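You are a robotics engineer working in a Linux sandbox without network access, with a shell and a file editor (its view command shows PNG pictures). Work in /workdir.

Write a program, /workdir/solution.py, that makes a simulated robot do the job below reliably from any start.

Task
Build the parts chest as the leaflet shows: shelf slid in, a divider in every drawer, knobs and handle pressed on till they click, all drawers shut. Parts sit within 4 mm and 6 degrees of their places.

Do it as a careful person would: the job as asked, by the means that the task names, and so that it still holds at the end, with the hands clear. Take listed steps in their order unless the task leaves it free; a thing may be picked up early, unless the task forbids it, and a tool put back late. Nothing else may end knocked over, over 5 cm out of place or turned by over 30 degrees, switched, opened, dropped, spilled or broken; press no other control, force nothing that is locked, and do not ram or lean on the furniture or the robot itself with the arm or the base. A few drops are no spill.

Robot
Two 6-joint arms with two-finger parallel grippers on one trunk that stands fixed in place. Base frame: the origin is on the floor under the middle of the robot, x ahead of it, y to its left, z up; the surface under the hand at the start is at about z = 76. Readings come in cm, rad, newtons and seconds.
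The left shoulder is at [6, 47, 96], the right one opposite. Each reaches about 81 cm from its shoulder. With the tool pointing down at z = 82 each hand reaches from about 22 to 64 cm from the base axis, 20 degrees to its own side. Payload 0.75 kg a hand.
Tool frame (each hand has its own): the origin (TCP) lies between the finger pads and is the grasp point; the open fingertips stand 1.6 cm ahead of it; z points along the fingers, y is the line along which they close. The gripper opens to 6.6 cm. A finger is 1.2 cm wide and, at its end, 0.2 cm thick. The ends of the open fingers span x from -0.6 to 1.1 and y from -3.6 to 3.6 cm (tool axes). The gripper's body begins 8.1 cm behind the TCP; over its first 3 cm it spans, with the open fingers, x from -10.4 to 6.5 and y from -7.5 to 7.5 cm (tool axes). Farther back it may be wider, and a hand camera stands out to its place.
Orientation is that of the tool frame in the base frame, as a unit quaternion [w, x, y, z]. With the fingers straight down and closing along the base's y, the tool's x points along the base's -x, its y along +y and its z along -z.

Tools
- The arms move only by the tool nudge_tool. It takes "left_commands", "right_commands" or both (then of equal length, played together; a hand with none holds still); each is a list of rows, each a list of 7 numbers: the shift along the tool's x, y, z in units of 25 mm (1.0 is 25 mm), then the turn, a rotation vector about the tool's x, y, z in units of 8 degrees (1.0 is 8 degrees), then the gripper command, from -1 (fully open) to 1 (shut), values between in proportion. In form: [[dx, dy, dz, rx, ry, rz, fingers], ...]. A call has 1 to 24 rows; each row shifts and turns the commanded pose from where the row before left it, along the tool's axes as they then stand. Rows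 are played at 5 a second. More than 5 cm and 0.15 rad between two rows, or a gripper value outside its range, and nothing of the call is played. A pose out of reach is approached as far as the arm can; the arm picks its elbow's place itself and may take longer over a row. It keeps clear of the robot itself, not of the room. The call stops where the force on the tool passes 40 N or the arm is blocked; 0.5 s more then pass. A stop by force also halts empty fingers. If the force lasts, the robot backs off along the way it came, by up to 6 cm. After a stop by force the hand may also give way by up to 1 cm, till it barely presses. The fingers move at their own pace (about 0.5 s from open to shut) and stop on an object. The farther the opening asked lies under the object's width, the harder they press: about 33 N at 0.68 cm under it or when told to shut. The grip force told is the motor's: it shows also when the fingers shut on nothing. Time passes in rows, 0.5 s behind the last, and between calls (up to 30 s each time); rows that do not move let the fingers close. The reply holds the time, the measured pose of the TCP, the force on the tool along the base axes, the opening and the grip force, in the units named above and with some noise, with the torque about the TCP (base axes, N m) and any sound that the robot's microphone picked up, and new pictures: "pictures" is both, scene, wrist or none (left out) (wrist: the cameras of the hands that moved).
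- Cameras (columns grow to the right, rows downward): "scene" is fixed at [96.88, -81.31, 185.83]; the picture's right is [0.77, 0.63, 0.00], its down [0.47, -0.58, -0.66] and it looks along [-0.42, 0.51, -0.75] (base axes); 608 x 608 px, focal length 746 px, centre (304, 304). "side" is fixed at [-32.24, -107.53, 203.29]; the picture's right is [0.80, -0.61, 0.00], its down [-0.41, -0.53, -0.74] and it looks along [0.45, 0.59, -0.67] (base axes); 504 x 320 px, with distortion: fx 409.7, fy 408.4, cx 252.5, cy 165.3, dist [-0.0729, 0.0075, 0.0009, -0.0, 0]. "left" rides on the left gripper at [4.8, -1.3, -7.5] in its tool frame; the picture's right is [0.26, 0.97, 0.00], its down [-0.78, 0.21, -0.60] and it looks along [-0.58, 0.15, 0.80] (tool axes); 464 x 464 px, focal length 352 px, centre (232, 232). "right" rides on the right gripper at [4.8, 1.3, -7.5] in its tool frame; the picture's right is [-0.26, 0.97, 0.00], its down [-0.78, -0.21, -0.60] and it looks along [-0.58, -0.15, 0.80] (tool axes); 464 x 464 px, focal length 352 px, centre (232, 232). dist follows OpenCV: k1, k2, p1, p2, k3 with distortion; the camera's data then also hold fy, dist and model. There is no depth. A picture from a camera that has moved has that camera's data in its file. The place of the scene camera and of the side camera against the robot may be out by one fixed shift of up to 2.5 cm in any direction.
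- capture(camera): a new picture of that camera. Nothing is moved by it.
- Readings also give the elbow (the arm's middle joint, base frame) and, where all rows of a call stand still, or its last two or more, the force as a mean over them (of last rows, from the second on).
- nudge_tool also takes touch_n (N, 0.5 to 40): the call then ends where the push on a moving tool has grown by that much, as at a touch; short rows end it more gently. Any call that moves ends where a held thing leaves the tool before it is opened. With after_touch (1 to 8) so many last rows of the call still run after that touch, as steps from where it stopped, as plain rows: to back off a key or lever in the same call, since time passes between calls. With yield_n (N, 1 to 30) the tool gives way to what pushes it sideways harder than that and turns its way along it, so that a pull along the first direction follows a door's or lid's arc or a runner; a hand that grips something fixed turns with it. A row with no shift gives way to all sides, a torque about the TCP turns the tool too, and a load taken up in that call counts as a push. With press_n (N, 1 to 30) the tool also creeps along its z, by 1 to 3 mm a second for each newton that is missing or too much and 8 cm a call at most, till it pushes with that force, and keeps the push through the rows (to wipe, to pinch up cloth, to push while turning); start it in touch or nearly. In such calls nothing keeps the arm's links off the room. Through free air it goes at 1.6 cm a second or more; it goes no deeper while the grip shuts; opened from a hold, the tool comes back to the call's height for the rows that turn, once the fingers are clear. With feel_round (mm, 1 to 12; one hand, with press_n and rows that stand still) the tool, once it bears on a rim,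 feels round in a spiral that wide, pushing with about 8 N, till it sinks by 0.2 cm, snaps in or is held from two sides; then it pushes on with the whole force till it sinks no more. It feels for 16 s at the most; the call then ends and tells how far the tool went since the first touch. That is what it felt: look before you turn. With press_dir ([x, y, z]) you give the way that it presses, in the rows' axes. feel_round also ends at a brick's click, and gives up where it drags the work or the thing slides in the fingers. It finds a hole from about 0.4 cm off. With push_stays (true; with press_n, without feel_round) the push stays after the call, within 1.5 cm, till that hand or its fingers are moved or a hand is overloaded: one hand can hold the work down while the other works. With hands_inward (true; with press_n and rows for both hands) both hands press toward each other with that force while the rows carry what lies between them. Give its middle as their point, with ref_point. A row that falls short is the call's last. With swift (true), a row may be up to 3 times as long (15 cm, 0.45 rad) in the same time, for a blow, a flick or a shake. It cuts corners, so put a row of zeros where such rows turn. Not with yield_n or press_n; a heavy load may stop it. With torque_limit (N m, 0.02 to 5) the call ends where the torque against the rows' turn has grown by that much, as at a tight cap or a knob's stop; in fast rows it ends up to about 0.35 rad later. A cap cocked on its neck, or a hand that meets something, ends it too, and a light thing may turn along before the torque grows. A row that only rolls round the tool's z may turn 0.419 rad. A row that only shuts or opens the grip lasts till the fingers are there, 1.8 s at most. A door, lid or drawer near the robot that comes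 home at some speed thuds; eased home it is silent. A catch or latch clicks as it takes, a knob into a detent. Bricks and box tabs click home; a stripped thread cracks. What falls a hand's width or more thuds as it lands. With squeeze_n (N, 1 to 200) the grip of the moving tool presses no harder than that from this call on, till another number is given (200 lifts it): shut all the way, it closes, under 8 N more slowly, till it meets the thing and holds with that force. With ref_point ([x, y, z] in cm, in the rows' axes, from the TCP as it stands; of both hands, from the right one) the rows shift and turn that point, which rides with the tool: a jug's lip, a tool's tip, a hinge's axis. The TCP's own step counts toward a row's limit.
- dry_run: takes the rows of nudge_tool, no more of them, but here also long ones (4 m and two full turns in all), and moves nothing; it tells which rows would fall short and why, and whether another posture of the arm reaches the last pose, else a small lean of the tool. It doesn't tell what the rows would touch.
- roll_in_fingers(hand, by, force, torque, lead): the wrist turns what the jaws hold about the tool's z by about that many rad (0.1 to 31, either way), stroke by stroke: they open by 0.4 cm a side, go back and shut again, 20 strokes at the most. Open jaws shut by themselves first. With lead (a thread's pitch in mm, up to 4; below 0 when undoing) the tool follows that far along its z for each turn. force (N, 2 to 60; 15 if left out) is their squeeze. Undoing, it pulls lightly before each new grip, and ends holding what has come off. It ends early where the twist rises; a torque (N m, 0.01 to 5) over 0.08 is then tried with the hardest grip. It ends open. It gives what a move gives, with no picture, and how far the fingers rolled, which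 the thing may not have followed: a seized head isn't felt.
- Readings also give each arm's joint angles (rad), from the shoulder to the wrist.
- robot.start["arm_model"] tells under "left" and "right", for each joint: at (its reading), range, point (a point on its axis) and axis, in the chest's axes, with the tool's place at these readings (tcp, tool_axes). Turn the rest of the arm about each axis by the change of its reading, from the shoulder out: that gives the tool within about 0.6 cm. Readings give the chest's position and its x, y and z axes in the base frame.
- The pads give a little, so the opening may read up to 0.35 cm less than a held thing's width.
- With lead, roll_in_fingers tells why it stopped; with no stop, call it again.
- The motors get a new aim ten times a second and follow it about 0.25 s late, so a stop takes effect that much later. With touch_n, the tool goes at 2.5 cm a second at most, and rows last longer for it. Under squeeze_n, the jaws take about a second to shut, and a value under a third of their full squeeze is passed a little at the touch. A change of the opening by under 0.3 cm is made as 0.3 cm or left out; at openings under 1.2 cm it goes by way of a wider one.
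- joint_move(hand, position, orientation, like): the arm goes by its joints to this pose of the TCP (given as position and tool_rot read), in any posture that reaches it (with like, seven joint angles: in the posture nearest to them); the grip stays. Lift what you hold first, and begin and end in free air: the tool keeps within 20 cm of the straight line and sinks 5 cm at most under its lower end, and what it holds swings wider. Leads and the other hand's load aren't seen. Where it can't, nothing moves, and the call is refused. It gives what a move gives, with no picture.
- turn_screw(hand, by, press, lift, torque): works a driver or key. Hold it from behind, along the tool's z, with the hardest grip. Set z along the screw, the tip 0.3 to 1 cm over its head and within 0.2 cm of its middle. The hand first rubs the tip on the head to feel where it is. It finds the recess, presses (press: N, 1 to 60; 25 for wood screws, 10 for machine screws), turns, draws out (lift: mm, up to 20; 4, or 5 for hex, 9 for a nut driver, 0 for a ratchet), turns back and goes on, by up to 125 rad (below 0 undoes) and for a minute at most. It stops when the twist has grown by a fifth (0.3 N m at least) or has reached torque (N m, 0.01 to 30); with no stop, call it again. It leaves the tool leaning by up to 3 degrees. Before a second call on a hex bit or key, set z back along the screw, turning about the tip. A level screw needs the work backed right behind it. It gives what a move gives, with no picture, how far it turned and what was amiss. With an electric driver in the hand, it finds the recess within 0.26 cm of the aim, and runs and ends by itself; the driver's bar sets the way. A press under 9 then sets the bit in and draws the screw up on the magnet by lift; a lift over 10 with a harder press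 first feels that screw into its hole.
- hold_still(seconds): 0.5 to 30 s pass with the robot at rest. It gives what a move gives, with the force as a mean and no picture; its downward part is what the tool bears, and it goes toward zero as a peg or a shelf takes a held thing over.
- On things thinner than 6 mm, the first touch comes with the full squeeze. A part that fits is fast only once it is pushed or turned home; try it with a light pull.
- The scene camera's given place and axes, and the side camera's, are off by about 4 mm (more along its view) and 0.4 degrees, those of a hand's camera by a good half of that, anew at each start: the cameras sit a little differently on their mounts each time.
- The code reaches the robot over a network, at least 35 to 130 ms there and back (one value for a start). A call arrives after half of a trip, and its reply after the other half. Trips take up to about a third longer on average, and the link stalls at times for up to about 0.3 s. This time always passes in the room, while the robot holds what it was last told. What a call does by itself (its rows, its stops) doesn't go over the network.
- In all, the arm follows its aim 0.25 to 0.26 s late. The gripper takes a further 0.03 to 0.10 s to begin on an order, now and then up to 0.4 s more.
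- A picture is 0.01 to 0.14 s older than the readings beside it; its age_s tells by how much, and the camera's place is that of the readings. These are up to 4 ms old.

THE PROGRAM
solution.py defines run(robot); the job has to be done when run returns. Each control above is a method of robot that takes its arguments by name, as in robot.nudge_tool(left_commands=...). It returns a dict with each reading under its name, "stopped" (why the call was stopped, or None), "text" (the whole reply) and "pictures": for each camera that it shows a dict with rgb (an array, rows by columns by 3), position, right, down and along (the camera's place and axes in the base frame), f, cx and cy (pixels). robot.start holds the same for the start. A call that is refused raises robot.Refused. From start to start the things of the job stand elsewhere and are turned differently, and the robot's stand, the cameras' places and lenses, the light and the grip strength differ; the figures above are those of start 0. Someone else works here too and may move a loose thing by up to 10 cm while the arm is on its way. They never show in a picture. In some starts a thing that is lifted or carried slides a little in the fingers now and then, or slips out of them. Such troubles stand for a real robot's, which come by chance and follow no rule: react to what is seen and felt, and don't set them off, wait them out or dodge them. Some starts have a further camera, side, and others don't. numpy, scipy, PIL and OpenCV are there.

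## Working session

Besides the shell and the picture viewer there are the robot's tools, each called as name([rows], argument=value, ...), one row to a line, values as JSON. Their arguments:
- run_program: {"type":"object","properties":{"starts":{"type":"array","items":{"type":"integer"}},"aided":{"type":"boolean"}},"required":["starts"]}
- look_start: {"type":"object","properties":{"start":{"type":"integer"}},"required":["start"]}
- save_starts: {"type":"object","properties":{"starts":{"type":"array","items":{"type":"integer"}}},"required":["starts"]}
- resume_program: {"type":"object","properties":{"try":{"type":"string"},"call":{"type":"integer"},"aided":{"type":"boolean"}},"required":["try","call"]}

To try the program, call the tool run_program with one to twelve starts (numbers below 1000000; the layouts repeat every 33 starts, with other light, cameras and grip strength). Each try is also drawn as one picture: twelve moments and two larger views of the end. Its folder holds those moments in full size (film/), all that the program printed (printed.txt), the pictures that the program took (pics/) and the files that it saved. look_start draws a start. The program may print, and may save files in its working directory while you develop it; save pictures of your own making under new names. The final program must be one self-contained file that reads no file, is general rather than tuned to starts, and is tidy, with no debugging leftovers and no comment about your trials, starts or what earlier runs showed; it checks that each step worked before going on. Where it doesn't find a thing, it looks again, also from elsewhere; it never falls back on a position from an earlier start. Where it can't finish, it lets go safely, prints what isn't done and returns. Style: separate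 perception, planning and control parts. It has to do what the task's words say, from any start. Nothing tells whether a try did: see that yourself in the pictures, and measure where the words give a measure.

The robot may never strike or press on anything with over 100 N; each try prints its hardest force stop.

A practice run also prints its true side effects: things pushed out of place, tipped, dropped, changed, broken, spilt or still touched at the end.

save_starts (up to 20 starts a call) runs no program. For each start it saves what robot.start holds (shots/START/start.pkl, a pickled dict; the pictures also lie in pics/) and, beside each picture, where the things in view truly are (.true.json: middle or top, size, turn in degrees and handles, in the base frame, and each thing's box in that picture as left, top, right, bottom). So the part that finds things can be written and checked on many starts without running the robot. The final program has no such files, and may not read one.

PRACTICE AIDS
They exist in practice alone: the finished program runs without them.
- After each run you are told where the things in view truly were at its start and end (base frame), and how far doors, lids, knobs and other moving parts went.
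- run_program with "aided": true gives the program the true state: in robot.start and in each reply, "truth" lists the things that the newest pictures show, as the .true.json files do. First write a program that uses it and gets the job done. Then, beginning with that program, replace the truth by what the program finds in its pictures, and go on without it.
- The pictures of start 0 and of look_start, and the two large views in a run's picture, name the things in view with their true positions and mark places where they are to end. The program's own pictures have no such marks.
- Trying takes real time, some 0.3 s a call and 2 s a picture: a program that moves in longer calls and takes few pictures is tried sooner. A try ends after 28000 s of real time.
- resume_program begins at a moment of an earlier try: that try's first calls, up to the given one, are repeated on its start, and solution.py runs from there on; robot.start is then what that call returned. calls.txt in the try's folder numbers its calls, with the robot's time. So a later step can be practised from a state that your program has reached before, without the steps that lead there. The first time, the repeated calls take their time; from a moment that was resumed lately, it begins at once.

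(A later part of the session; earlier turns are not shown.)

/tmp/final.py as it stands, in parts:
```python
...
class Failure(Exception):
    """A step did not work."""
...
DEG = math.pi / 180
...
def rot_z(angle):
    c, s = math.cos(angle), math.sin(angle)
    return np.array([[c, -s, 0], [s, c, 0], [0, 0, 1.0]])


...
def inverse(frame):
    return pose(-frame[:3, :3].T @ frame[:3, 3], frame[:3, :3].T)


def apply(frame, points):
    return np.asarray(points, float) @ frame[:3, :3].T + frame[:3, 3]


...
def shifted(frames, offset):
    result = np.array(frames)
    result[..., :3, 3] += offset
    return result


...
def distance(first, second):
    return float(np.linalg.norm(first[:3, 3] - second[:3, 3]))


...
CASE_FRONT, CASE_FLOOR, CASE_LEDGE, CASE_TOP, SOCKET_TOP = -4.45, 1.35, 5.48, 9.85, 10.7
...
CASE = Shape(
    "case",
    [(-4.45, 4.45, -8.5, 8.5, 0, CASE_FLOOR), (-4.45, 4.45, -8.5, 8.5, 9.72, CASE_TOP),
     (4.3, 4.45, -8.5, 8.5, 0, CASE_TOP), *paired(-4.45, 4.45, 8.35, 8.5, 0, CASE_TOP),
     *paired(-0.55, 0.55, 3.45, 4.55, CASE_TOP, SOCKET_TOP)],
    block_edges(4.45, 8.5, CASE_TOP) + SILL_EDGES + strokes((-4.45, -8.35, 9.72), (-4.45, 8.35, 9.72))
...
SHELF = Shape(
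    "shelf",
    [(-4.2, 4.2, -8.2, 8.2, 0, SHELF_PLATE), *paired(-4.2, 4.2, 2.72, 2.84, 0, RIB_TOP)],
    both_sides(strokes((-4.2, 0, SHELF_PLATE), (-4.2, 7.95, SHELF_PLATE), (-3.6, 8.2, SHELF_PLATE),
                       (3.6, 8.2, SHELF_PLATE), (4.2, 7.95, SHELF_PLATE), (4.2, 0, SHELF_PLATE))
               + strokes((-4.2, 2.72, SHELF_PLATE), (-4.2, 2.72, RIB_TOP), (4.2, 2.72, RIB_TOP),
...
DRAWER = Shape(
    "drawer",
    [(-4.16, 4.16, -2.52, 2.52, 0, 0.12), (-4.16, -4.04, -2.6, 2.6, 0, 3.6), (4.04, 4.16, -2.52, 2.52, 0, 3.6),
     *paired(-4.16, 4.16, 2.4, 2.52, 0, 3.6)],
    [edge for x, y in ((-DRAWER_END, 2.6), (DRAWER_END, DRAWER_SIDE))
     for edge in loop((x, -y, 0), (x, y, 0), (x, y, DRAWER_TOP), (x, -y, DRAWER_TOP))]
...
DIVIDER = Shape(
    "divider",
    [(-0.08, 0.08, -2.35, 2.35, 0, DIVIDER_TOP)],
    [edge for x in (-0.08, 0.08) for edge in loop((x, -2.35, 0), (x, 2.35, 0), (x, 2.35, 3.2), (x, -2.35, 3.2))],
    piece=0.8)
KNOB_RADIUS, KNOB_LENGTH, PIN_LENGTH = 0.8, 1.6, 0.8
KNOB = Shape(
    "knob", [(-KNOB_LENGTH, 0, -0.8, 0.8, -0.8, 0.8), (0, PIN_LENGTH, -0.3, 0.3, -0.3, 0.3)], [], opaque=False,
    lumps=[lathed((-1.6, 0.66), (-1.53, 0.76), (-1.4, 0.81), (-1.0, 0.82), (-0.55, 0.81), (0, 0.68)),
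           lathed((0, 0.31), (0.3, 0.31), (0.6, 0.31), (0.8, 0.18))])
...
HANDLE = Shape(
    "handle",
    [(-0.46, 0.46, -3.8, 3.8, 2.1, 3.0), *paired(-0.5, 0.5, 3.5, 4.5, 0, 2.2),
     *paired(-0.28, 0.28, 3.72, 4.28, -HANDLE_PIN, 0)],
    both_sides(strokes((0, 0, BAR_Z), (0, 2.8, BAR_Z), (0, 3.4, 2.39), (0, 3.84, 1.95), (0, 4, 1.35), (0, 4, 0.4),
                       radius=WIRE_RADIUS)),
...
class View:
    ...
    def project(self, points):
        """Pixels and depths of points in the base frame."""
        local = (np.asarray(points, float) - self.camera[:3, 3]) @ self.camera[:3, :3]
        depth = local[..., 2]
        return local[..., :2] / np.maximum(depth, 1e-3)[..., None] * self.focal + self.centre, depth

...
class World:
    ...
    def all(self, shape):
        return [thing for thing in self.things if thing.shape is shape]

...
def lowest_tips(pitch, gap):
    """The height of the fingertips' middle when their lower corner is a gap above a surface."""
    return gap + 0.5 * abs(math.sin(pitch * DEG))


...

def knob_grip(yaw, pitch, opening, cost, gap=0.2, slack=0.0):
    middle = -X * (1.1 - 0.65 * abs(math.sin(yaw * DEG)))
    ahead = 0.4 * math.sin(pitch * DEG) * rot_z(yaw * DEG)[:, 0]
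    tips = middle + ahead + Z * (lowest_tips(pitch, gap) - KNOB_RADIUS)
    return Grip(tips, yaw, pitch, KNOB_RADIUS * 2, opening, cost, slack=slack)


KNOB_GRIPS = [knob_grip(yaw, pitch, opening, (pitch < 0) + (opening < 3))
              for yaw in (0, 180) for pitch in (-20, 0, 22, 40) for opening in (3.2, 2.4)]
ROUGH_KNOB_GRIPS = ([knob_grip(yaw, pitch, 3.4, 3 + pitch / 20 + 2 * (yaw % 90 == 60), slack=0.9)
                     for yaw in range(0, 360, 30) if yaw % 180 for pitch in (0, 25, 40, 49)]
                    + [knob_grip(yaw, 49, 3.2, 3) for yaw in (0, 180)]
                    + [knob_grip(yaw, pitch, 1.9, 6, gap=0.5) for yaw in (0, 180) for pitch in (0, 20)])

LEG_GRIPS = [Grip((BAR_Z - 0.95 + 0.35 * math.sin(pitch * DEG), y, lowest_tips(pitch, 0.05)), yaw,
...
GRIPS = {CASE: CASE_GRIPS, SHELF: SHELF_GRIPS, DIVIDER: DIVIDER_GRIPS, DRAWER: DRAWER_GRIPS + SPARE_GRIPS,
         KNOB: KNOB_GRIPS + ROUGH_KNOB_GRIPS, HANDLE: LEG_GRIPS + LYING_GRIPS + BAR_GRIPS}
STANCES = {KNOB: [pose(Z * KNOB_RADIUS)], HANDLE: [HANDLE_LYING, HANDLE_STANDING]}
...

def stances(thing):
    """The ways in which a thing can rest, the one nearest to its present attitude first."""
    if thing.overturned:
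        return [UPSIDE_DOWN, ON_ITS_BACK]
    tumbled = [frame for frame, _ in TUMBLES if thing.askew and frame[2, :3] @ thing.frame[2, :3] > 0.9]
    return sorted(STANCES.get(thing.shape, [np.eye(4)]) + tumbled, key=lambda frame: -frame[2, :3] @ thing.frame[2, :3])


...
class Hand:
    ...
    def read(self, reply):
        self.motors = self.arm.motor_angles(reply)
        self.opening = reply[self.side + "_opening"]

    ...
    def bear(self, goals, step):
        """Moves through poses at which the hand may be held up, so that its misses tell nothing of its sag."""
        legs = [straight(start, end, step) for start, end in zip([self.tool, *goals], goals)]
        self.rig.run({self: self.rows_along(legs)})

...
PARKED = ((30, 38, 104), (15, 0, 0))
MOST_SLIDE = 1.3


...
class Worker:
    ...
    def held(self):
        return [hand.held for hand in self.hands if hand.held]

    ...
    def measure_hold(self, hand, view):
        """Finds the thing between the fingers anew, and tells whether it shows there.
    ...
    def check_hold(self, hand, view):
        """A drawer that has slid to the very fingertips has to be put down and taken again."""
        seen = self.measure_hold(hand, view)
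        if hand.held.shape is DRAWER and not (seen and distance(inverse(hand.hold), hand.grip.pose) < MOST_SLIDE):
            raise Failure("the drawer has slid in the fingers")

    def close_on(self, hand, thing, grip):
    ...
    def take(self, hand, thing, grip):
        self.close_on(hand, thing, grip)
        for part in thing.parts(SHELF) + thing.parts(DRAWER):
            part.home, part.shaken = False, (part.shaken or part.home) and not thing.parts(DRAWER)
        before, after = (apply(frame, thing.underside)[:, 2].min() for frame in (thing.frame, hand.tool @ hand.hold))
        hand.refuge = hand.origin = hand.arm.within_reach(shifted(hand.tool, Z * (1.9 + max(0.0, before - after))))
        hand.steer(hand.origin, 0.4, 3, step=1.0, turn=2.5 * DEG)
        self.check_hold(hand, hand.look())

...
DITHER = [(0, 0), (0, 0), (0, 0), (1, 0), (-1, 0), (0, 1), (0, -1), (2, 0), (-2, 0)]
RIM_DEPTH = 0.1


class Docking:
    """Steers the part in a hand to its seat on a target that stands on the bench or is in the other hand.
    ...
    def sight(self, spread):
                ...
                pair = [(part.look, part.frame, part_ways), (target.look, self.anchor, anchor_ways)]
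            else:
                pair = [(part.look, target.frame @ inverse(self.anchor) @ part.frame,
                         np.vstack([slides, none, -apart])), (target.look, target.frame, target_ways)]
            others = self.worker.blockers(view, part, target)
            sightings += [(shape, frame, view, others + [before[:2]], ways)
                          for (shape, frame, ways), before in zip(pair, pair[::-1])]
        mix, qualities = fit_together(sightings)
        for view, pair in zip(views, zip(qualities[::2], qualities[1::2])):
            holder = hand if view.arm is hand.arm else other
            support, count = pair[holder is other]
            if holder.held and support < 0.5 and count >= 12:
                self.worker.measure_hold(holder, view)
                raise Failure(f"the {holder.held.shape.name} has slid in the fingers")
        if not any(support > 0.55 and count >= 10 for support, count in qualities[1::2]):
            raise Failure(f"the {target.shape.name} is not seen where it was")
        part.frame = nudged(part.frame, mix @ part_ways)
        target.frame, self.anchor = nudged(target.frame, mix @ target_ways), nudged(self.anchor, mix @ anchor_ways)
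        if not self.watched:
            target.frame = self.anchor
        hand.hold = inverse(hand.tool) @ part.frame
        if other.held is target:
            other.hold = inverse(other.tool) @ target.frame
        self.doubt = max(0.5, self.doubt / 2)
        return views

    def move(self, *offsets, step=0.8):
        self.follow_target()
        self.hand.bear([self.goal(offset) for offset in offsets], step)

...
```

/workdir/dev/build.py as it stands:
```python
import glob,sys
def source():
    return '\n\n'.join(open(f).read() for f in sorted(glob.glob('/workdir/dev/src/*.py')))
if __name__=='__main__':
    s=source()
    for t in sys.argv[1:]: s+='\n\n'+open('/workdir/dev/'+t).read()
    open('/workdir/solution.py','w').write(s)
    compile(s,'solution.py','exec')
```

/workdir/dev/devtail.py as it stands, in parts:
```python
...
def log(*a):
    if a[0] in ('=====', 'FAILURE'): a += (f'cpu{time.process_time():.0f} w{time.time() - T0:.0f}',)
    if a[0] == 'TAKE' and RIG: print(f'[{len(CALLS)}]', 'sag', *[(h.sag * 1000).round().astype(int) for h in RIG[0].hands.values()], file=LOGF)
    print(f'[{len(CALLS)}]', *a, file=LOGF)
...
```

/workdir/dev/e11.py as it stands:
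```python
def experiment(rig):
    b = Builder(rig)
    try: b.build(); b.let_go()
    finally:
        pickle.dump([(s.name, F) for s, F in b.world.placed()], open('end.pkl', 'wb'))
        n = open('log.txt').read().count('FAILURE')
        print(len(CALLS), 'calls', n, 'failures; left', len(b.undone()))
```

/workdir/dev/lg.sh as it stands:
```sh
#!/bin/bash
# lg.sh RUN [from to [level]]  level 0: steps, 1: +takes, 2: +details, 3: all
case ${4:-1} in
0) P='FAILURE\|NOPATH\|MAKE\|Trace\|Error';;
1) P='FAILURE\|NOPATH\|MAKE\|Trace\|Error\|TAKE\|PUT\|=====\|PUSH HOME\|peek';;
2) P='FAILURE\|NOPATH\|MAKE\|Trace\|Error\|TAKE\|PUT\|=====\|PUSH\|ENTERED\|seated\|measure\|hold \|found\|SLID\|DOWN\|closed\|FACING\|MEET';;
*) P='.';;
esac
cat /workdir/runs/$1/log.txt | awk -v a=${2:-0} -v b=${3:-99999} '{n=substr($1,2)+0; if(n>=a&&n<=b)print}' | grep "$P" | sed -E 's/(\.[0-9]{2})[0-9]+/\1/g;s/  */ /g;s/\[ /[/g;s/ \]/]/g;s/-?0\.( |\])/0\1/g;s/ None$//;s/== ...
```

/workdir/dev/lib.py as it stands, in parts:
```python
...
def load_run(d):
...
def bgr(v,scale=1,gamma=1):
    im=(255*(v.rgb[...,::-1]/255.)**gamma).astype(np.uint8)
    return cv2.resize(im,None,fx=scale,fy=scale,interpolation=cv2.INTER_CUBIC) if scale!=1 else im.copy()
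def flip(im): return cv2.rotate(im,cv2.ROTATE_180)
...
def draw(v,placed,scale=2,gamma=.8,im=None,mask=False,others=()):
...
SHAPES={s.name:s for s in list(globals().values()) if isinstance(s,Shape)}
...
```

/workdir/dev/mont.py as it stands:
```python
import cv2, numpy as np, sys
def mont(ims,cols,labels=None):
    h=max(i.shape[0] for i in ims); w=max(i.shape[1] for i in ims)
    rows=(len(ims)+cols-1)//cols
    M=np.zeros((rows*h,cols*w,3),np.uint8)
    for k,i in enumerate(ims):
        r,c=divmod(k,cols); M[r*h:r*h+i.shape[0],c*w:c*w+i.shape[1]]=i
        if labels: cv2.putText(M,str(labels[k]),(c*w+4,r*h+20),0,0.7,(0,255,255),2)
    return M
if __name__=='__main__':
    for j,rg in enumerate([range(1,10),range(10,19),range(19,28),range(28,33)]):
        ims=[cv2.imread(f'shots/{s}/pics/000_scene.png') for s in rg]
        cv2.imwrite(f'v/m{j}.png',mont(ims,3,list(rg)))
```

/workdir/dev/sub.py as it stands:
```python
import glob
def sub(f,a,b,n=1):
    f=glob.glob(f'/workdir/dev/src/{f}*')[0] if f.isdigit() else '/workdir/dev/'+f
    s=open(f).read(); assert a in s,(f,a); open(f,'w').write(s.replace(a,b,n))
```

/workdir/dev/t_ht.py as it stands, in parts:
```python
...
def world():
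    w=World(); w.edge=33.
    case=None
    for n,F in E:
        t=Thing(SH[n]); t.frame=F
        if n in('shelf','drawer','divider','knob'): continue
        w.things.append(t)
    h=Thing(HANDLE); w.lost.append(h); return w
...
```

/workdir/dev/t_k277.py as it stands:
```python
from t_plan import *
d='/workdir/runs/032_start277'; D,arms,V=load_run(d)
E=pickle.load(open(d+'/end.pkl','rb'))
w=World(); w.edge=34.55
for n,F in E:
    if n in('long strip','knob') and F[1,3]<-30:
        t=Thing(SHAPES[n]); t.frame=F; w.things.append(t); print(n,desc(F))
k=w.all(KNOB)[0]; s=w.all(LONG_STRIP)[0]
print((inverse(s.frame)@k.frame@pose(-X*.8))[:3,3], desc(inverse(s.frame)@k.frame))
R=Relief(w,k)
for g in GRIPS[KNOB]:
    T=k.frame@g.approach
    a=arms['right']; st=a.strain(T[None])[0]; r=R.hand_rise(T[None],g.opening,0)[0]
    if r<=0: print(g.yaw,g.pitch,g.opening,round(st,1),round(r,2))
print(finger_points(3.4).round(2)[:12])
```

```bash
cd /workdir/dev; for a in "275 940 1075" "276 840 967" "277 700 825"; do set -- $a; echo "== $1"; W=120 ./lg.sh 032_start$1 $2 $3 3 | grep "TAKE\|MEET\|ENTERED\|PUSH [0-9t]\|skew\|FAIL\|SIGHT" | tail -48 | awk '/SIGHT/{s=$0;next} /ENTERED/{sub(/.*rot/,"rot",s); print $0, s; next} {print}' | cut -c1-130 | grep -v "PUSH 0\|PUSH 7\|PUSH 13\|PUSH 16"; done
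```

```text
== 275
949 TAKE drawer left [2.6 0 1.4] 180 42 0.0 [50.29 32.03 76. -89.66 0]
982 ENTERED -0.05 of 0.6 [-0.09 0.01] rot [0 0.7 -0.65] ERR [-26.74 9.64 2.38]
982 skew [0.15 -0.09 -0.06]
999 ENTERED 0.11 of 0.6 [-0.02 -0.1] rot [-0.01 0.52 -0.34] ERR [-26.66 9.93 2.27]
999 skew [0.14 -0.08 -0.06]
1016 ENTERED 0.13 of 0.6 [-0.01 -0.02] rot [0 0.28 -0.48] ERR [-26.5 10.22 2.35]
1016 skew [0.11 -0.06 -0.04]
1026 ENTERED 0.12 of 0.6 [0.14 0.07] rot [0.14 0.22 -0.24] ERR [-26.41 10.43 2.35]
1026 skew [0.08 -0.05 -0.03]
1035 ENTERED 0.11 of 0.6 [-0.22 0.13] rot [-0.22 0.36 -0.15] ERR [-26.33 10.21 2.4]
1035 skew [0.07 -0.04 -0.03]
1045 ENTERED 0.11 of 0.6 [-0.02 0.07] rot [-0.04 0.49 -0.09] ERR [-26.22 10.39 2.37]
1045 skew [0.06 -0.04 -0.03]
1057 ENTERED 0.11 of 0.6 [-0.12 0.22] rot [-0.36 0.3 -0.23] ERR [-26.19 10.33 2.45]
1057 skew [0.05 -0.03 -0.02]
1065 ENTERED 0.15 of 0.6 [0.17 0.13] rot [-0.5 0.68 -0.5] ERR [-26.02 10.88 2.37]
1065 skew [0.01 -0.01 0]
1072 ENTERED 0.05 of 0.6 [-0.35 0.08] rot [-0.37 -0.18 -0.25] ERR [-26.04 10.37 2.28]
1072 skew [0.06 -0.04 -0.02]
1073 FAILURE the knob does not go in fit_knob>attempts cpu79 w1301
== 276
853 ENTERED -0.19 of 0.6 [0.09 0.11] rot [-0.25 -0.32 -0.81] ERR [-0.01 0.19 -0.16]
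853 skew [0.29 0.11 -0.17]
868 ENTERED 0.13 of 0.6 [0.18 0.08] rot [-0.21 -0.94 -1.03] ERR [-0.02 0.43 0.2]
868 skew [0.27 0.1 -0.16]
884 ENTERED 0.03 of 0.6 [0.34 -0.42] rot [-0.05 0.37 -0.55] ERR [-0.03 0.32 0.23]
884 skew [0.34 0.12 -0.2]
901 ENTERED 0.21 of 0.6 [0.14 0] rot [-0.17 -0.14 -0.66] ERR [0.06 0.35 0.13]
901 skew [0.22 0.08 -0.13]
913 ENTERED 0.06 of 0.6 [-0.78 -0.08] rot [-0.02 1.79 1.27] ERR [-0.1 0.07 -0.22]
913 skew [0.26 0.1 -0.16]
921 ENTERED 0.16 of 0.6 [0.11 0.19] rot [-0.02 -0.16 -0.53] ERR [-0.11 0.25 -0.22]
921 skew [0.2 0.08 -0.12]
932 ENTERED -0.04 of 0.6 [0.02 -0.15] rot [-0.05 0.05 -0.8] ERR [-0.11 0.24 -0.34]
932 skew [0.34 0.13 -0.2]
950 ENTERED 0.21 of 0.6 [0.26 0.06] rot [-0.06 -0.56 -0.74] ERR [-0.19 0.26 -0.27]
950 skew [0.23 0.09 -0.14]
964 ENTERED 0.12 of 0.6 [-0.79 -0.14] rot [-0.22 1.77 0.93] ERR [-0.05 0.07 -0.27]
964 skew [0.21 0.08 -0.13]
965 FAILURE the knob does not go in fit_knob>attempts cpu94 w1301
== 277
706 ENTERED 0.05 of 0.6 [-0.01 -0.03] rot [-0.23 0.38 -0.12] ERR [21.06 27.19 19.72]
706 skew [0.05 0.02 -0.03]
721 ENTERED 0.17 of 0.6 [0.08 -0.04] rot [-0.22 0.11 0.01] ERR [34.74 13.17 14.11]
721 skew [-0.02 -0.01 0.01]
732 ENTERED -0.09 of 0.6 [0.02 0] rot [0.06 0.2 -0.59] ERR [21.12 26.84 20.09]
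732 skew [0.17 0.06 -0.1]
743 ENTERED 0.0 of 0.6 [0.17 -0.18] rot [-0.21 0.41 -0.05] ERR [34.62 12.81 14.09]
743 skew [0.27 0.1 -0.16]
759 ENTERED 0.01 of 0.6 [-0.15 0.08] rot [-0.22 0.24 -0.3] ERR [34.35 12.62 14.42]
759 skew [0.36 0.13 -0.21]
773 ENTERED 0.06 of 0.6 [-0.12 -0.09] rot [-0.25 0.07 -0.08] ERR [34.29 12.59 14.44]
773 skew [0.4 0.15 -0.24]
789 ENTERED 0.15 of 0.6 [0.14 -0.34] rot [-0.33 0.98 -0.21] ERR [34.29 13.04 14.16]
789 skew [0.35 0.13 -0.21]
804 ENTERED 0.09 of 0.6 [0.38 -0.22] rot [-0.14 0.26 -0.1] ERR [34.35 13.21 14.16]
804 skew [0.36 0.13 -0.21]
822 ENTERED 0.08 of 0.6 [-0.23 -0.22] rot [0.02 0.89 -0.41] ERR [20.54 26.49 20.32]
822 skew [0.38 0.14 -0.22]
823 FAILURE the knob does not go in fit_knob>attempts cpu88 w1100
```

```bash
cd /workdir/dev; cat > t_kv.py <<'EOF'
from lib import *
# crops round the hole for the right hand's pictures: RUN calls ...
ims=[];lab=[]
for a in sys.argv[1:]:
    run,c=a.split('@'); C=list(eval('np.r_['+c+']')); D,arms,V=load_run('/workdir/runs/'+run); by=collections.OrderedDict()
    for tag,k,pl in D['fits']:
        v=V[tag][k]
        if tag=='s' and v.call in C and v.arm.side=='right': by.setdefault(v.at,[v,[]])[1].extend((SHAPES[n],f) for n,f in pl)
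    for v,pl in by.values():
        K=[f for s,f in pl if s.name=='knob'][0]; p=v.project(apply(K,[X*.6]))[0][0]; r=55
        for im in (bgr(v,4,.7),draw(v,pl,4,.7)):
            ims.append(cv2.resize(flip(cv2.getRectSubPix(im,(8*r,8*r),tuple(map(float,p*4)))),(220,220),interpolation=cv2.INTER_AREA)); lab.append(f'{run[-3:]} {v.call}')
cv2.imwrite('/workdir/v/a.png',mont(ims,6,lab))
EOF
grep -n "SIGHT" ../runs/032_start275/log.txt | awk -F'[][]' '$2>985&&$2<1020{printf $2" "}'; grep "SIGHT" ../runs/032_start276/log.txt | awk -F'[][]' '$2>835&&$2<872{printf $2" "}'; grep "SIGHT" ../runs/032_start277/log.txt | awk -F'[][]' '$2>690&&$2<735{printf $2" "}'; python3 t_kv.py 032_start275@1005:1017 032_start276@855:869 032_start277@708:722
```

```text
992 999 1001 1008 1016 1018 841 846 853 855 859 868 870 691 699 702 706 708 713 721 723 726 732 734 
```

View /workdir/v/a.png

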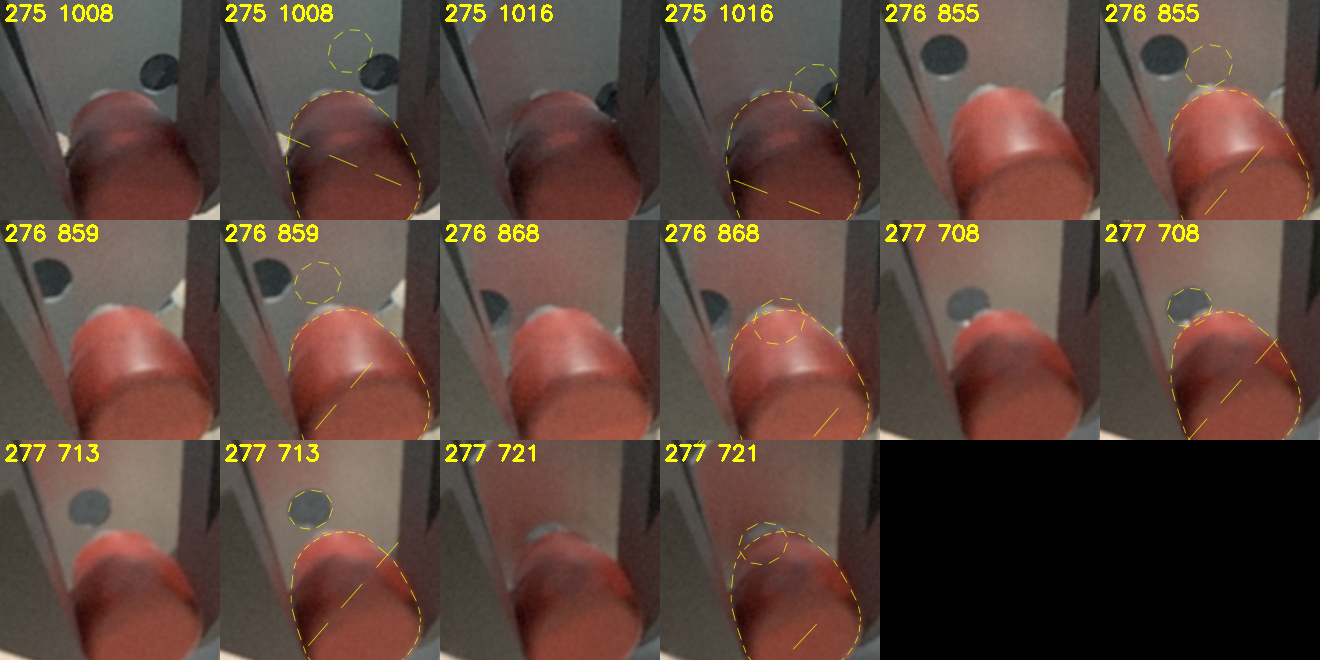

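```bash
cd /workdir/dev; cat > t_kw.py <<'EOF'
from lib import *
ims=[];lab=[]
for a in sys.argv[1:]:
    run,c=a.split('@'); C=list(eval('np.r_['+c+']')); D,arms,V=load_run('/workdir/runs/'+run); by=collections.OrderedDict()
    for tag,k,pl in D['fits']:
        v=V[tag][k]
        if tag=='s' and v.call in C and v.arm.side=='right': by.setdefault(v.at,[v,[]])[1].extend((SHAPES[n],f) for n,f in pl)
    for v,pl in by.values():
        ims.append(cv2.resize(flip(draw(v,pl,1,.7)),(400,400),interpolation=cv2.INTER_AREA)); lab.append(f'{run[-3:]} {v.call}')
cv2.imwrite('/workdir/v/a.png',mont(ims,3,lab))
EOF
W=120 ./lg.sh 032_start275 960 982 3 | grep "sighting\|hold\|trust"; W=120 ./lg.sh 032_start276 825 847 3 | grep "sighting\|hold\|trust"; python3 t_kw.py 032_start275@964:976 032_start276@830:847
```

```text
963 hold drawer [-0.85 -0.16 -0.61 -1.64 -2.98 1.68] 0.92 72 1
966 sighting knob left [0 0 0 0 0 0] 0.0 0
966 sighting drawer left [-0.02 -0.03 0 0.01 0.04 0.77] 0.93 74
966 sighting knob right [-0.01 0 0.01 0 -0.25 -0.03] 0.97 32
966 sighting drawer right [0.64 0.52 1.39 -0.76 2.44 0.12] 0.67 71
966 trust [0.86 1. 0.65] 45.0
971 sighting knob left [0 0 0 0 0 0] 0.0 0
971 sighting drawer left [-0.01 -0.08 -0.01 -0.05 -0.12 1.11] 0.93 74
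971 sighting knob right [-0.03 0 0.04 0 -0.46 -0.18] 0.97 33
971 sighting drawer right [0.52 0.32 -0.69 -1.05 0.75 -0.22] 0.53 50
971 trust [0.87 1. 0.55] 24.1
974 sighting knob left [0 0 0 0 0 0] 0.0 0
974 sighting drawer left [-0.01 -0.1 0 0 0.01 1.38] 0.93 74
974 sighting knob right [0 0 0 0.01 0.14 -0.12] 0.97 32
974 sighting drawer right [-0.79 -0.42 0.18 -5.83 8.83 0.71] 0.75 49
974 trust [0.97 1. 0.01] 0.4
982 sighting knob left [0 0 0 0 0 0] 0.0 0
982 sighting drawer left [0.01 -0.08 0 -0.02 -0.01 1.28] 0.94 74
982 sighting knob right [0 -0.01 -0.01 0.05 0.25 -0.43] 0.97 32
982 sighting drawer right [-0.56 -0.37 0.13 -4.89 8.94 1.16] 0.81 47
982 trust [0.97 1. 0.01] 0.2
830 hold drawer [-0.47 0.05 -0.59 -0.08 -3.29 -0.12] 0.92 64 8
833 sighting knob left [0 0 0 0 0 0] 0.0 0
833 sighting drawer left [-0.11 -0.02 -0.01 -0.02 -0.05 0.74] 0.94 65
833 sighting knob right [-0.04 0.02 0.04 0.22 0.12 0.49] 0.98 29
833 sighting drawer right [0.38 -0.28 0.9 3.34 1.19 0.25] 0.68 48
833 trust [0.91 0.99 0.34] 19.8
841 sighting knob left [0 0 0 0 0 0] 0.0 0
841 sighting drawer left [-0.04 -0.03 0 -0.13 0.07 0.5] 0.94 65
841 sighting knob right [-0.01 0 0 0.16 0.42 0.37] 0.94 29
841 sighting drawer right [-0.11 -0.19 0.27 -0.19 -0.66 0.15] 0.62 46
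841 trust [0.99 1. 0.9] 4.3
846 sighting knob left [0 0 0 0 0 0] 0.0 0
846 sighting drawer left [0.01 -0.03 0 0 0.01 0.52] 0.94 65
846 sighting knob right [-0.01 0.02 0.02 0.18 -0.13 0.34] 0.98 29
846 sighting drawer right [-0.04 0.21 0.52 -0.56 2.49 0.27] 0.78 37
846 trust [0.85 1. 0.02] 15.2
```

View /workdir/v/a.png

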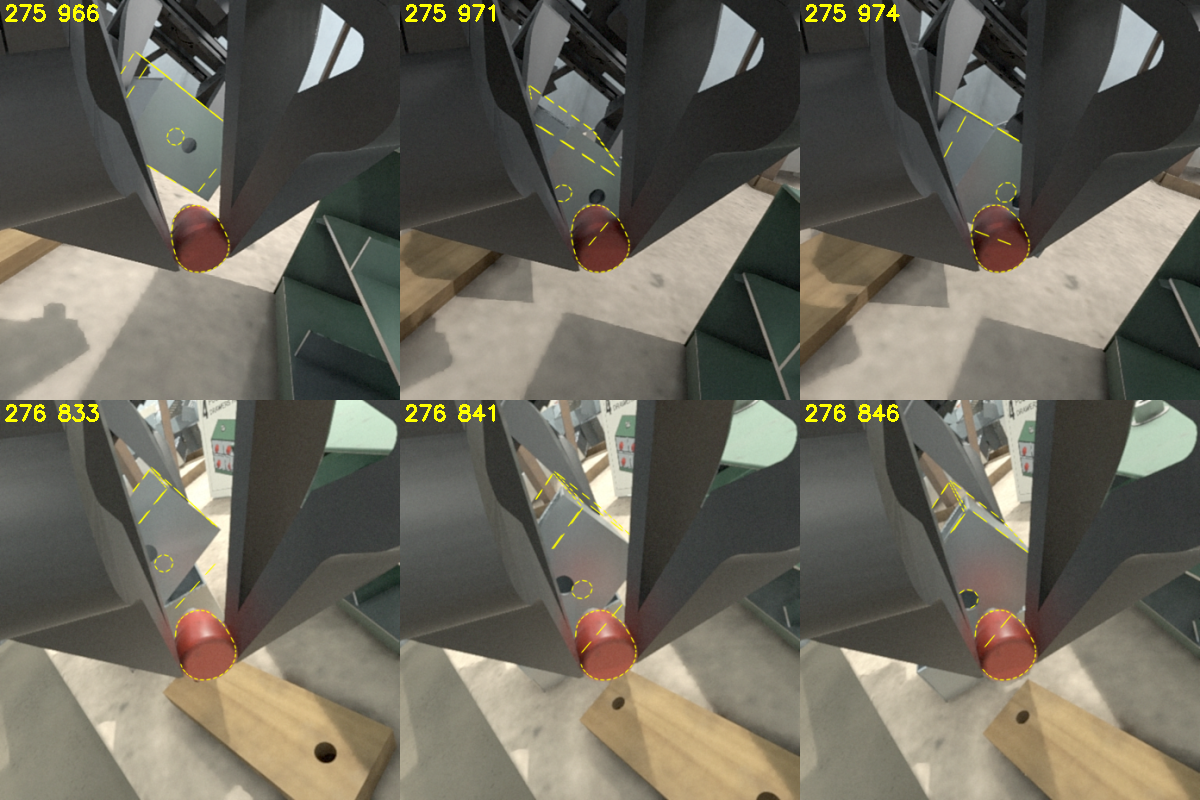

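```bash
cd /workdir/dev; cat > t_kn.py <<'EOF'
import glob,re,sys,numpy as np,collections
num=lambda s:[float(x) for x in re.findall(r'-?\d+\.?\d*(?:e-?\d+)?',s)]
R=[]
for d in sorted(sum([glob.glob(f'/workdir/runs/{r}_start*') for r in sys.argv[1:]],[])):
    cur=None
    for l in open(d+'/log.txt'):
        if ' MEET ' in l: cur=dict(id=d[-12:].replace('start','')+l.split()[0],h=[],s=[],t=[],n=0,g='')
        if cur is None: continue
        if 'TAKE drawer' in l: v=num(l.split('left')[1]); cur['g']=(v[0],v[2],v[3],v[4])
        if 'hold drawer' in l: cur['h'].append(np.linalg.norm(num(l.split('drawer')[1])[:3]))
        if 'sighting drawer right' in l: cur['s'].append(num(l.split('right')[1])[6])
        if 'trust' in l: cur['t'].append(min(num(l.split('trust')[1])[:-1] or [0]))
        if 'ENTERED' in l: cur['n']+=1
        if 'snap' in l or 'FAILURE' in l or 'PUT drawer' in l:
            cur['ok']='FAILURE' not in l; R.append(cur); cur=None
R=[r for r in R if r['s']]
print(len(R),collections.Counter(r['n'] for r in R if r['ok']),sum(not r['ok'] for r in R))
for r in R:
    if r['n']>2 or not r['ok'] or max(r['h'])>.65 or min(r['s'][:3])<.72: print(r['id'],r['g'],'slide %.1f'%max(r['h']),r['s'][:3],r['t'][:3],r['n'],r['ok'])
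by=collections.defaultdict(list)
for r in R: by[r['g']].append(r['n'])
for g,n in sorted(by.items()): print(g,len(n),round(np.mean(n),2))
EOF
python3 t_kn.py 028 029 032
```

```text
208 Counter({1: 117, 2: 57, 3: 16, 4: 7, 5: 4, 7: 1}) 6
028_159[717] (2.6, 1.4, 180.0, 42.0) slide 0.1 [0.89, 0.97, 0.94] [0.98, 0.94, 0.58] 4 True
028_161[948] (2.6, 1.4, 180.0, 42.0) slide 0.7 [0.6, 0.67, 0.6] [0.67, 0.04, 0.06] 3 False
028_163[1022] (2.6, 1.4, 180.0, 42.0) slide 0.4 [0.87, 0.94, 0.94] [0.97, 0.96, 0.95] 3 True
028_164[683] (2.6, 1.4, 180.0, 42.0) slide 0.0 [0.96, 0.94, 0.95] [0.97, 0.97, 0.95] 4 True
028_166[1043] (2.6, 1.4, 180.0, 42.0) slide 0.1 [0.96, 0.96, 0.91] [0.94, 0.93, 0.98] 3 True
028_181[982] (2.6, 1.4, 180.0, 42.0) slide 0.4 [0.95, 0.96, 0.89] [0.93, 0.96, 0.95] 7 True
029_198[866] (2.6, 1.4, 180.0, 42.0) slide 0.1 [0.9, 0.87, 0.85] [0.97, 0.94, 0.77] 4 True
029_198[1284] (2.6, 1.4, 180.0, 42.0) slide 0.2 [0.93, 0.89, 0.97] [0.96, 0.93, 0.72] 4 True
029_199[911] (2.6, 1.4, 180.0, 42.0) slide 0.2 [0.91, 0.91, 0.9] [0.96, 0.61, 0.67] 3 True
029_199[1015] (2.6, 1.4, 180.0, 42.0) slide 0.1 [0.9, 0.88, 0.86] [0.92, 0.97, 0.9] 3 False
029_200[623] (2.6, 1.4, 180.0, 42.0) slide 0.1 [0.9, 0.96, 0.97] [0.83, 0.75, 0.55] 3 True
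029_201[905] (2.6, 1.4, 180.0, 42.0) slide 0.2 [0.96, 0.98, 0.96] [0.94, 0.99, 0.93] 3 True
029_202[948] (2.6, 1.4, 180.0, 42.0) slide 0.2 [0.89, 0.86, 0.84] [0.96, 0.95, 0.97] 3 False
029_202[1170] (2.6, 1.4, 180.0, 42.0) slide 0.2 [0.86, 0.87, 0.86] [0.9, 0.99, 0.97] 3 True
029_204[762] (2.6, 1.4, 180.0, 42.0) slide 0.1 [0.92, 0.91, 0.9] [0.73, 0.81, 0.88] 5 True
029_225[579] (2.6, 1.4, 180.0, 42.0) slide 0.2 [0.94, 0.86, 0.94] [0.95, 0.94, 0.96] 3 True
029_225[1061] (2.6, 1.4, 180.0, 42.0) slide 0.2 [0.91, 0.93, 0.98] [0.99, 0.9, 0.86] 3 True
032_273[690] (2.6, 1.4, 180.0, 42.0) slide 0.1 [0.95, 0.98, 0.94] [0.97, 0.38, 0.61] 3 True
032_273[959] (2.6, 1.4, 180.0, 42.0) slide 0.3 [0.96, 0.97, 1.0] [0.96, 0.91, 0.98] 3 True
032_275[947] (2.6, 1.4, 180.0, 42.0) slide 1.1 [0.67, 0.53, 0.75] [0.65, 0.55, 0.01] 9 False
032_276[702] (2.6, 1.4, 180.0, 42.0) slide 0.0 [0.88, 0.85, 0.88] [0.91, 0.96, 0.89] 3 True
032_276[809] (2.6, 1.4, 180.0, 42.0) slide 0.8 [0.68, 0.62, 0.78] [0.34, 0.9, 0.02] 9 False
032_276[1021] (2.6, 1.4, 180.0, 42.0) slide 0.1 [0.87, 0.82, 0.84] [0.93, 0.97, 0.89] 3 True
032_276[1141] (2.6, 1.4, 180.0, 42.0) slide 0.2 [0.83, 0.93, 0.86] [0.96, 0.93, 0.97] 4 True
032_277[670] (2.6, 1.4, 180.0, 42.0) slide 0.3 [0.83, 0.85, 0.85] [0.69, 0.33, 0.86] 9 False
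032_277[940] (2.6, 1.4, 180.0, 42.0) slide 0.2 [0.83, 0.92, 0.89] [0.94, 0.97, 0.95] 5 True
032_277[1058] (2.6, 1.4, 180.0, 42.0) slide 0.1 [0.92, 0.86, 0.86] [0.87, 0.74, 0.84] 3 True
032_277[1207] (2.6, 1.4, 180.0, 42.0) slide 0.1 [0.95, 0.91, 0.83] [0.95, 0.57, 0.69] 3 True
032_279[866] (2.6, 1.4, 180.0, 42.0) slide 0.3 [0.91, 0.96, 0.94] [0.85, 0.95, 0.98] 3 True
032_281[863] (2.6, 1.4, 180.0, 42.0) slide 0.2 [0.91, 0.92, 0.93] [0.93, 0.97, 0.93] 4 True
032_286[904] (2.6, 1.4, 180.0, 42.0) slide 0.1 [0.89, 0.91, 0.92] [0.97, 0.99, 0.97] 4 True
032_287[648] (2.6, 1.4, 180.0, 42.0) slide 0.1 [0.95, 0.98, 0.94] [0.85, 0.9, 0.9] 5 True
032_287[844] (2.6, 1.4, 180.0, 42.0) slide 0.1 [0.94, 0.97, 0.95] [0.9, 0.84, 0.67] 5 True
032_287[1081] (2.6, 1.4, 180.0, 42.0) slide 0.3 [0.97, 0.97, 0.91] [0.89, 0.92, 0.79] 3 True
(2.6, 1.4, 180.0, 42.0) 208 1.78
```

```bash
cd /workdir/dev; cat >> t_kn.py <<'EOF'
print(sorted((min(r['s']),r['id']) for r in R if r['ok'])[:12])
EOF
python3 t_kn.py 028 029 032 | tail -1; W=150 ./lg.sh 032_start283 455 482 3 | tail -12
```

```text
[(0.79, '032_276[556]'), (0.8, '029_198[974]'), (0.8, '029_205[520]'), (0.8, '032_276[1021]'), (0.8, '032_277[874]'), (0.81, '028_161[588]'), (0.81, '028_166[938]'), (0.81, '029_203[1040]'), (0.81, '029_205[761]'), (0.81, '029_225[579]'), (0.82, '028_159[644]'), (0.82, '029_198[866]')]
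465 sag [-2 11 5 -9 -1 1] [-6 -2 12 12 -13 -11]
465 TAKE drawer left [2.3 0 1.4] 0 -20 0.0 [42.81 42.59 76. 1.42 0]
466 measure drawer [42.74 42.67 76.11 1.1 0.03] [-0.06 0.08 0.11 0.02 -0.02 -0.33] 0.94 35
470 measure drawer [42.72 42.67 76.11 1.19 0.02] [-0.02 0 0.11 0.01 -0.01 0.1] 1.0 32
472 at grip [-0.02 0.06 -0.12 -0.03 -0.3 0.22]
473 closed 5.09
475 hold drawer [-0.25 -0.02 -0.12 0.57 5.16 0.13] 0.81 32 5
475 PUT drawer [41.2 -6. 76. 180 0]
480 hold drawer [-0.13 0.04 0.14 0.61 3.78 1.89] 0.85 32 3
480 FAILURE the left hand cannot reach [38.2 -5.9 79.6] fit_divider>shift>carry>put>move>follow>follow>rows_along>joints_for cpu76 w728
482 PUT drawer [53.2 30 76. -120 0]
482 OPEN PATH drawer
```

```bash
cd /workdir/dev; cat > ed.py <<'EOF'
from sub import sub
sub('75', '''RIM_DEPTH = 0.1
''', '''RIM_DEPTH = 0.1
# The share of a held part's edges that one of the two cameras has to find where they should be
LEAST_SUPPORTS = {SHELF: 0.74, DIVIDER: 0.64, KNOB: 0.64, DRAWER: 0.64, HANDLE: 0.5}
''')
sub('75', '''        for view, pair in zip(views, zip(qualities[::2], qualities[1::2])):
            holder = hand if view.arm is hand.arm else other
            support, count = pair[holder is other]
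            if holder.held and support < 0.5 and count >= 12:
                self.worker.measure_hold(holder, view)
                raise Failure(f"the {holder.held.shape.name} has slid in the fingers")
        if not any(support > 0.55 and count >= 10 for support, count in qualities[1::2]):
            raise Failure(f"the {target.shape.name} is not seen where it was")
''', '''        self.vet(views, qualities[::2], qualities[1::2])
''')
sub('75', '''    def move(self, *offsets, step=0.8):''', '''    def vet(self, views, parts, targets):
        """Fails unless the part and the target show well; each has a support and a count for each view."""
        hand, other = self.hand, self.other
        best = max((support for support, count in parts if count >= 12), default=1.0)
        for view, part, target in zip(views, parts, targets):
            holder, (support, count) = (hand, part) if view.arm is hand.arm else (other, target)
            poor = support < 0.5 or holder is hand and best < LEAST_SUPPORTS[self.part.shape]
            if holder.held and poor and count >= 12:
                self.worker.measure_hold(holder, view)
                raise Failure(f"the {holder.held.shape.name} has slid in the fingers")
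        if other.held is self.target:
            seen = all(support > 0.72 for view, (support, _) in zip(views, targets) if view.arm is hand.arm)
        else:
            seen = any(support > 0.55 and count >= 10 for support, count in targets)
        if not seen:
            raise Failure(f"the {self.target.shape.name} is not seen where it was")

    def move(self, *offsets, step=0.8):''')
sub('70', '''MOST_SLIDE = 1.3
''', '''MOST_SLIDES = {DRAWER: 1.3, SHELF: 0.85}
''')
sub('70', '''        """A drawer that has slid to the very fingertips has to be put down and taken again."""
        seen = self.measure_hold(hand, view)
        if hand.held.shape is DRAWER and not (seen and distance(inverse(hand.hold), hand.grip.pose) < MOST_SLIDE):
            raise Failure("the drawer has slid in the fingers")
''', '''        """A drawer or a shelf that has slid to the very fingertips has to be put down and taken again."""
        shape, seen = hand.held.shape, self.measure_hold(hand, view)
        if shape in MOST_SLIDES and not (seen and distance(inverse(hand.hold), hand.grip.pose) < MOST_SLIDES[shape]):
            raise Failure(f"the {shape.name} has slid in the fingers")
''')
sub('70', '''        before, after = (apply(frame''', '''        for offset in ways_out(self.world, thing):
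            hand.bear([shifted(hand.tool, offset)], 1.0)
        before, after = (apply(frame''')
sub('55', '''def stances(thing):''', '''def ways_out(world, thing):
    """The shift that draws a thing out of the case's mouth, if it lies partly in it."""
    for case in world.all(CASE):
        x, y, z = apply(inverse(case.frame) @ thing.frame, thing.underside).T
        depth = np.max(x[(x < CASE.high[0] - 0.5) & (np.abs(y) < CASE.high[1] - 0.5) & (z < CASE_TOP - 1)]
                       - CASE_FRONT, initial=0)
        if depth > 0.2 and case is not thing:
            yield 0.4 * Z - (depth + 1.2) * case.frame[:3, 0]


def stances(thing):''')
sub('52', '''                    + [knob_grip(yaw, 49, 3.2, 3) for yaw in (0, 180)]
                    + [knob_grip(yaw, pitch, 1.9, 6, gap=0.5) for yaw in (0, 180) for pitch in (0, 20)])
''', '''                    + [knob_grip(yaw, 49, 3.2, 3) for yaw in (0, 180)])
# For a knob that has rolled against something
TIGHT_KNOB_GRIPS = [knob_grip(yaw, pitch, min(3.1, 2.4 + 1.1 * abs(math.sin(yaw * DEG))), 9, 0.9, 0.45, 0.8, ahead)
                    for yaw in range(0, 360, 15) for pitch, ahead in ((20, -0.3), (0, 0.3), (20, 0.3))]
''')
sub('52', '''def knob_grip(yaw, pitch, opening, cost, gap=0.2, slack=0.0):
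    middle = -X * (1.1 - 0.65 * abs(math.sin(yaw * DEG)))
    ahead = 0.4 * math.sin(pitch * DEG) * rot_z(yaw * DEG)[:, 0]
    tips = middle + ahead + Z * (lowest_tips(pitch, gap) - KNOB_RADIUS)
''', '''def knob_grip(yaw, pitch, opening, cost, slack=0.0, gap=0.2, back=1.1, ahead=0.0):
    """Along the knob the fingers take it that far back from its neck; across it they span its pin, too."""
    middle = -X * np.interp(abs(math.sin(yaw * DEG)), (0, 1), (back, 0.45))
    ahead += 0.4 * math.sin(pitch * DEG)
    tips = middle + ahead * rot_z(yaw * DEG)[:, 0] + Z * (lowest_tips(pitch, gap) - KNOB_RADIUS)
''')
sub('52', '''KNOB: KNOB_GRIPS + ROUGH_KNOB_GRIPS,''', '''KNOB: KNOB_GRIPS + ROUGH_KNOB_GRIPS + TIGHT_KNOB_GRIPS,''')
EOF
python3 ed.py; python3 t_k277.py | head -12;  python3 - <<'EOF'
s=open('t_kt.py').read()
a=s.index("sets={"); b=s.index("res=[]")
open('t_kt.py','w').write(s[:a]+"sets={'old':KNOB_GRIPS+ROUGH_KNOB_GRIPS,'new':TIGHT_KNOB_GRIPS}\n"+s[b:])
EOF
python3 t_kt.py; python3 final.py | tail -3
```

```text
long strip [ 42.73 -43.67  76.    -0.57   0.  ]
knob [  38.86  -42.51   76.8  -162.63    0.  ]
[-3.12  1.37  0.8 ] [  -3.88    1.12    0.8  -162.06    0.  ]
150 25 3.4 inf -0.19
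150 40 3.4 inf -0.2
150 49 3.4 inf -0.2
0 20 2.4 inf -0.02
0 0 2.4 inf -0.43
0 20 2.4 inf -0.44
15 0 2.6847009496127727 1.3 -0.13
15 20 2.6847009496127727 2.7 -0.02
30 20 2.9499999999999997 1.3 -0.02
{'old': np.float64(0.647), 'new': np.float64(1.0)}
all 1.0
unused []
undefined set()
lines 3404 over 120: 0 max 120
```

```bash
cd /workdir/dev; (timeout 500 python3 sim.py 12:15 a > /tmp/a 2>&1 &  timeout 500 python3 sim.py 28:31 b > /tmp/b 2>&1; wait); cut -c1-200 /tmp/a /tmp/b; python3 build.py devtail.py e11.py; rm -rf src_033; cp -r src src_033
```

```text
12 she1 han2 dra24 div6 kno9 cas1 44s 731 ok room1 way0 lifts 2 H[3, 8, 17, 0, 2] E[1, 3]  
13 dra25 kno9 cas2 she1 han2 div6 66s 776 ok room2 way2 lifts 2,2 H[4, 6, 19, 0, 2] E[0, 1]  
14 she1 dra26 div6 kno7 han2 cas1 56s 750 ok room1 way0 lifts 2 H[2, 14, 11, 0, 5] E[0, 1]  
28 she1 han2 dra25 div6 kno8 cas1 47s 735 ok room1 way0 lifts 2 H[4, 8, 5, 8, 6] E[0, 0]  
29 cas3 she1 dra26 div6 kno11 han2 58s 803 ok room1 way0 lifts 2,2,2 H[6, 4, 10, 6, 6] E[0, 0]  
30 cas2 she1 dra34 div6 kno8 han1 64s 869 ok room0 way0 lifts 2,2 H[8, 5, 12, 10, 5] E[0, 0]  
```

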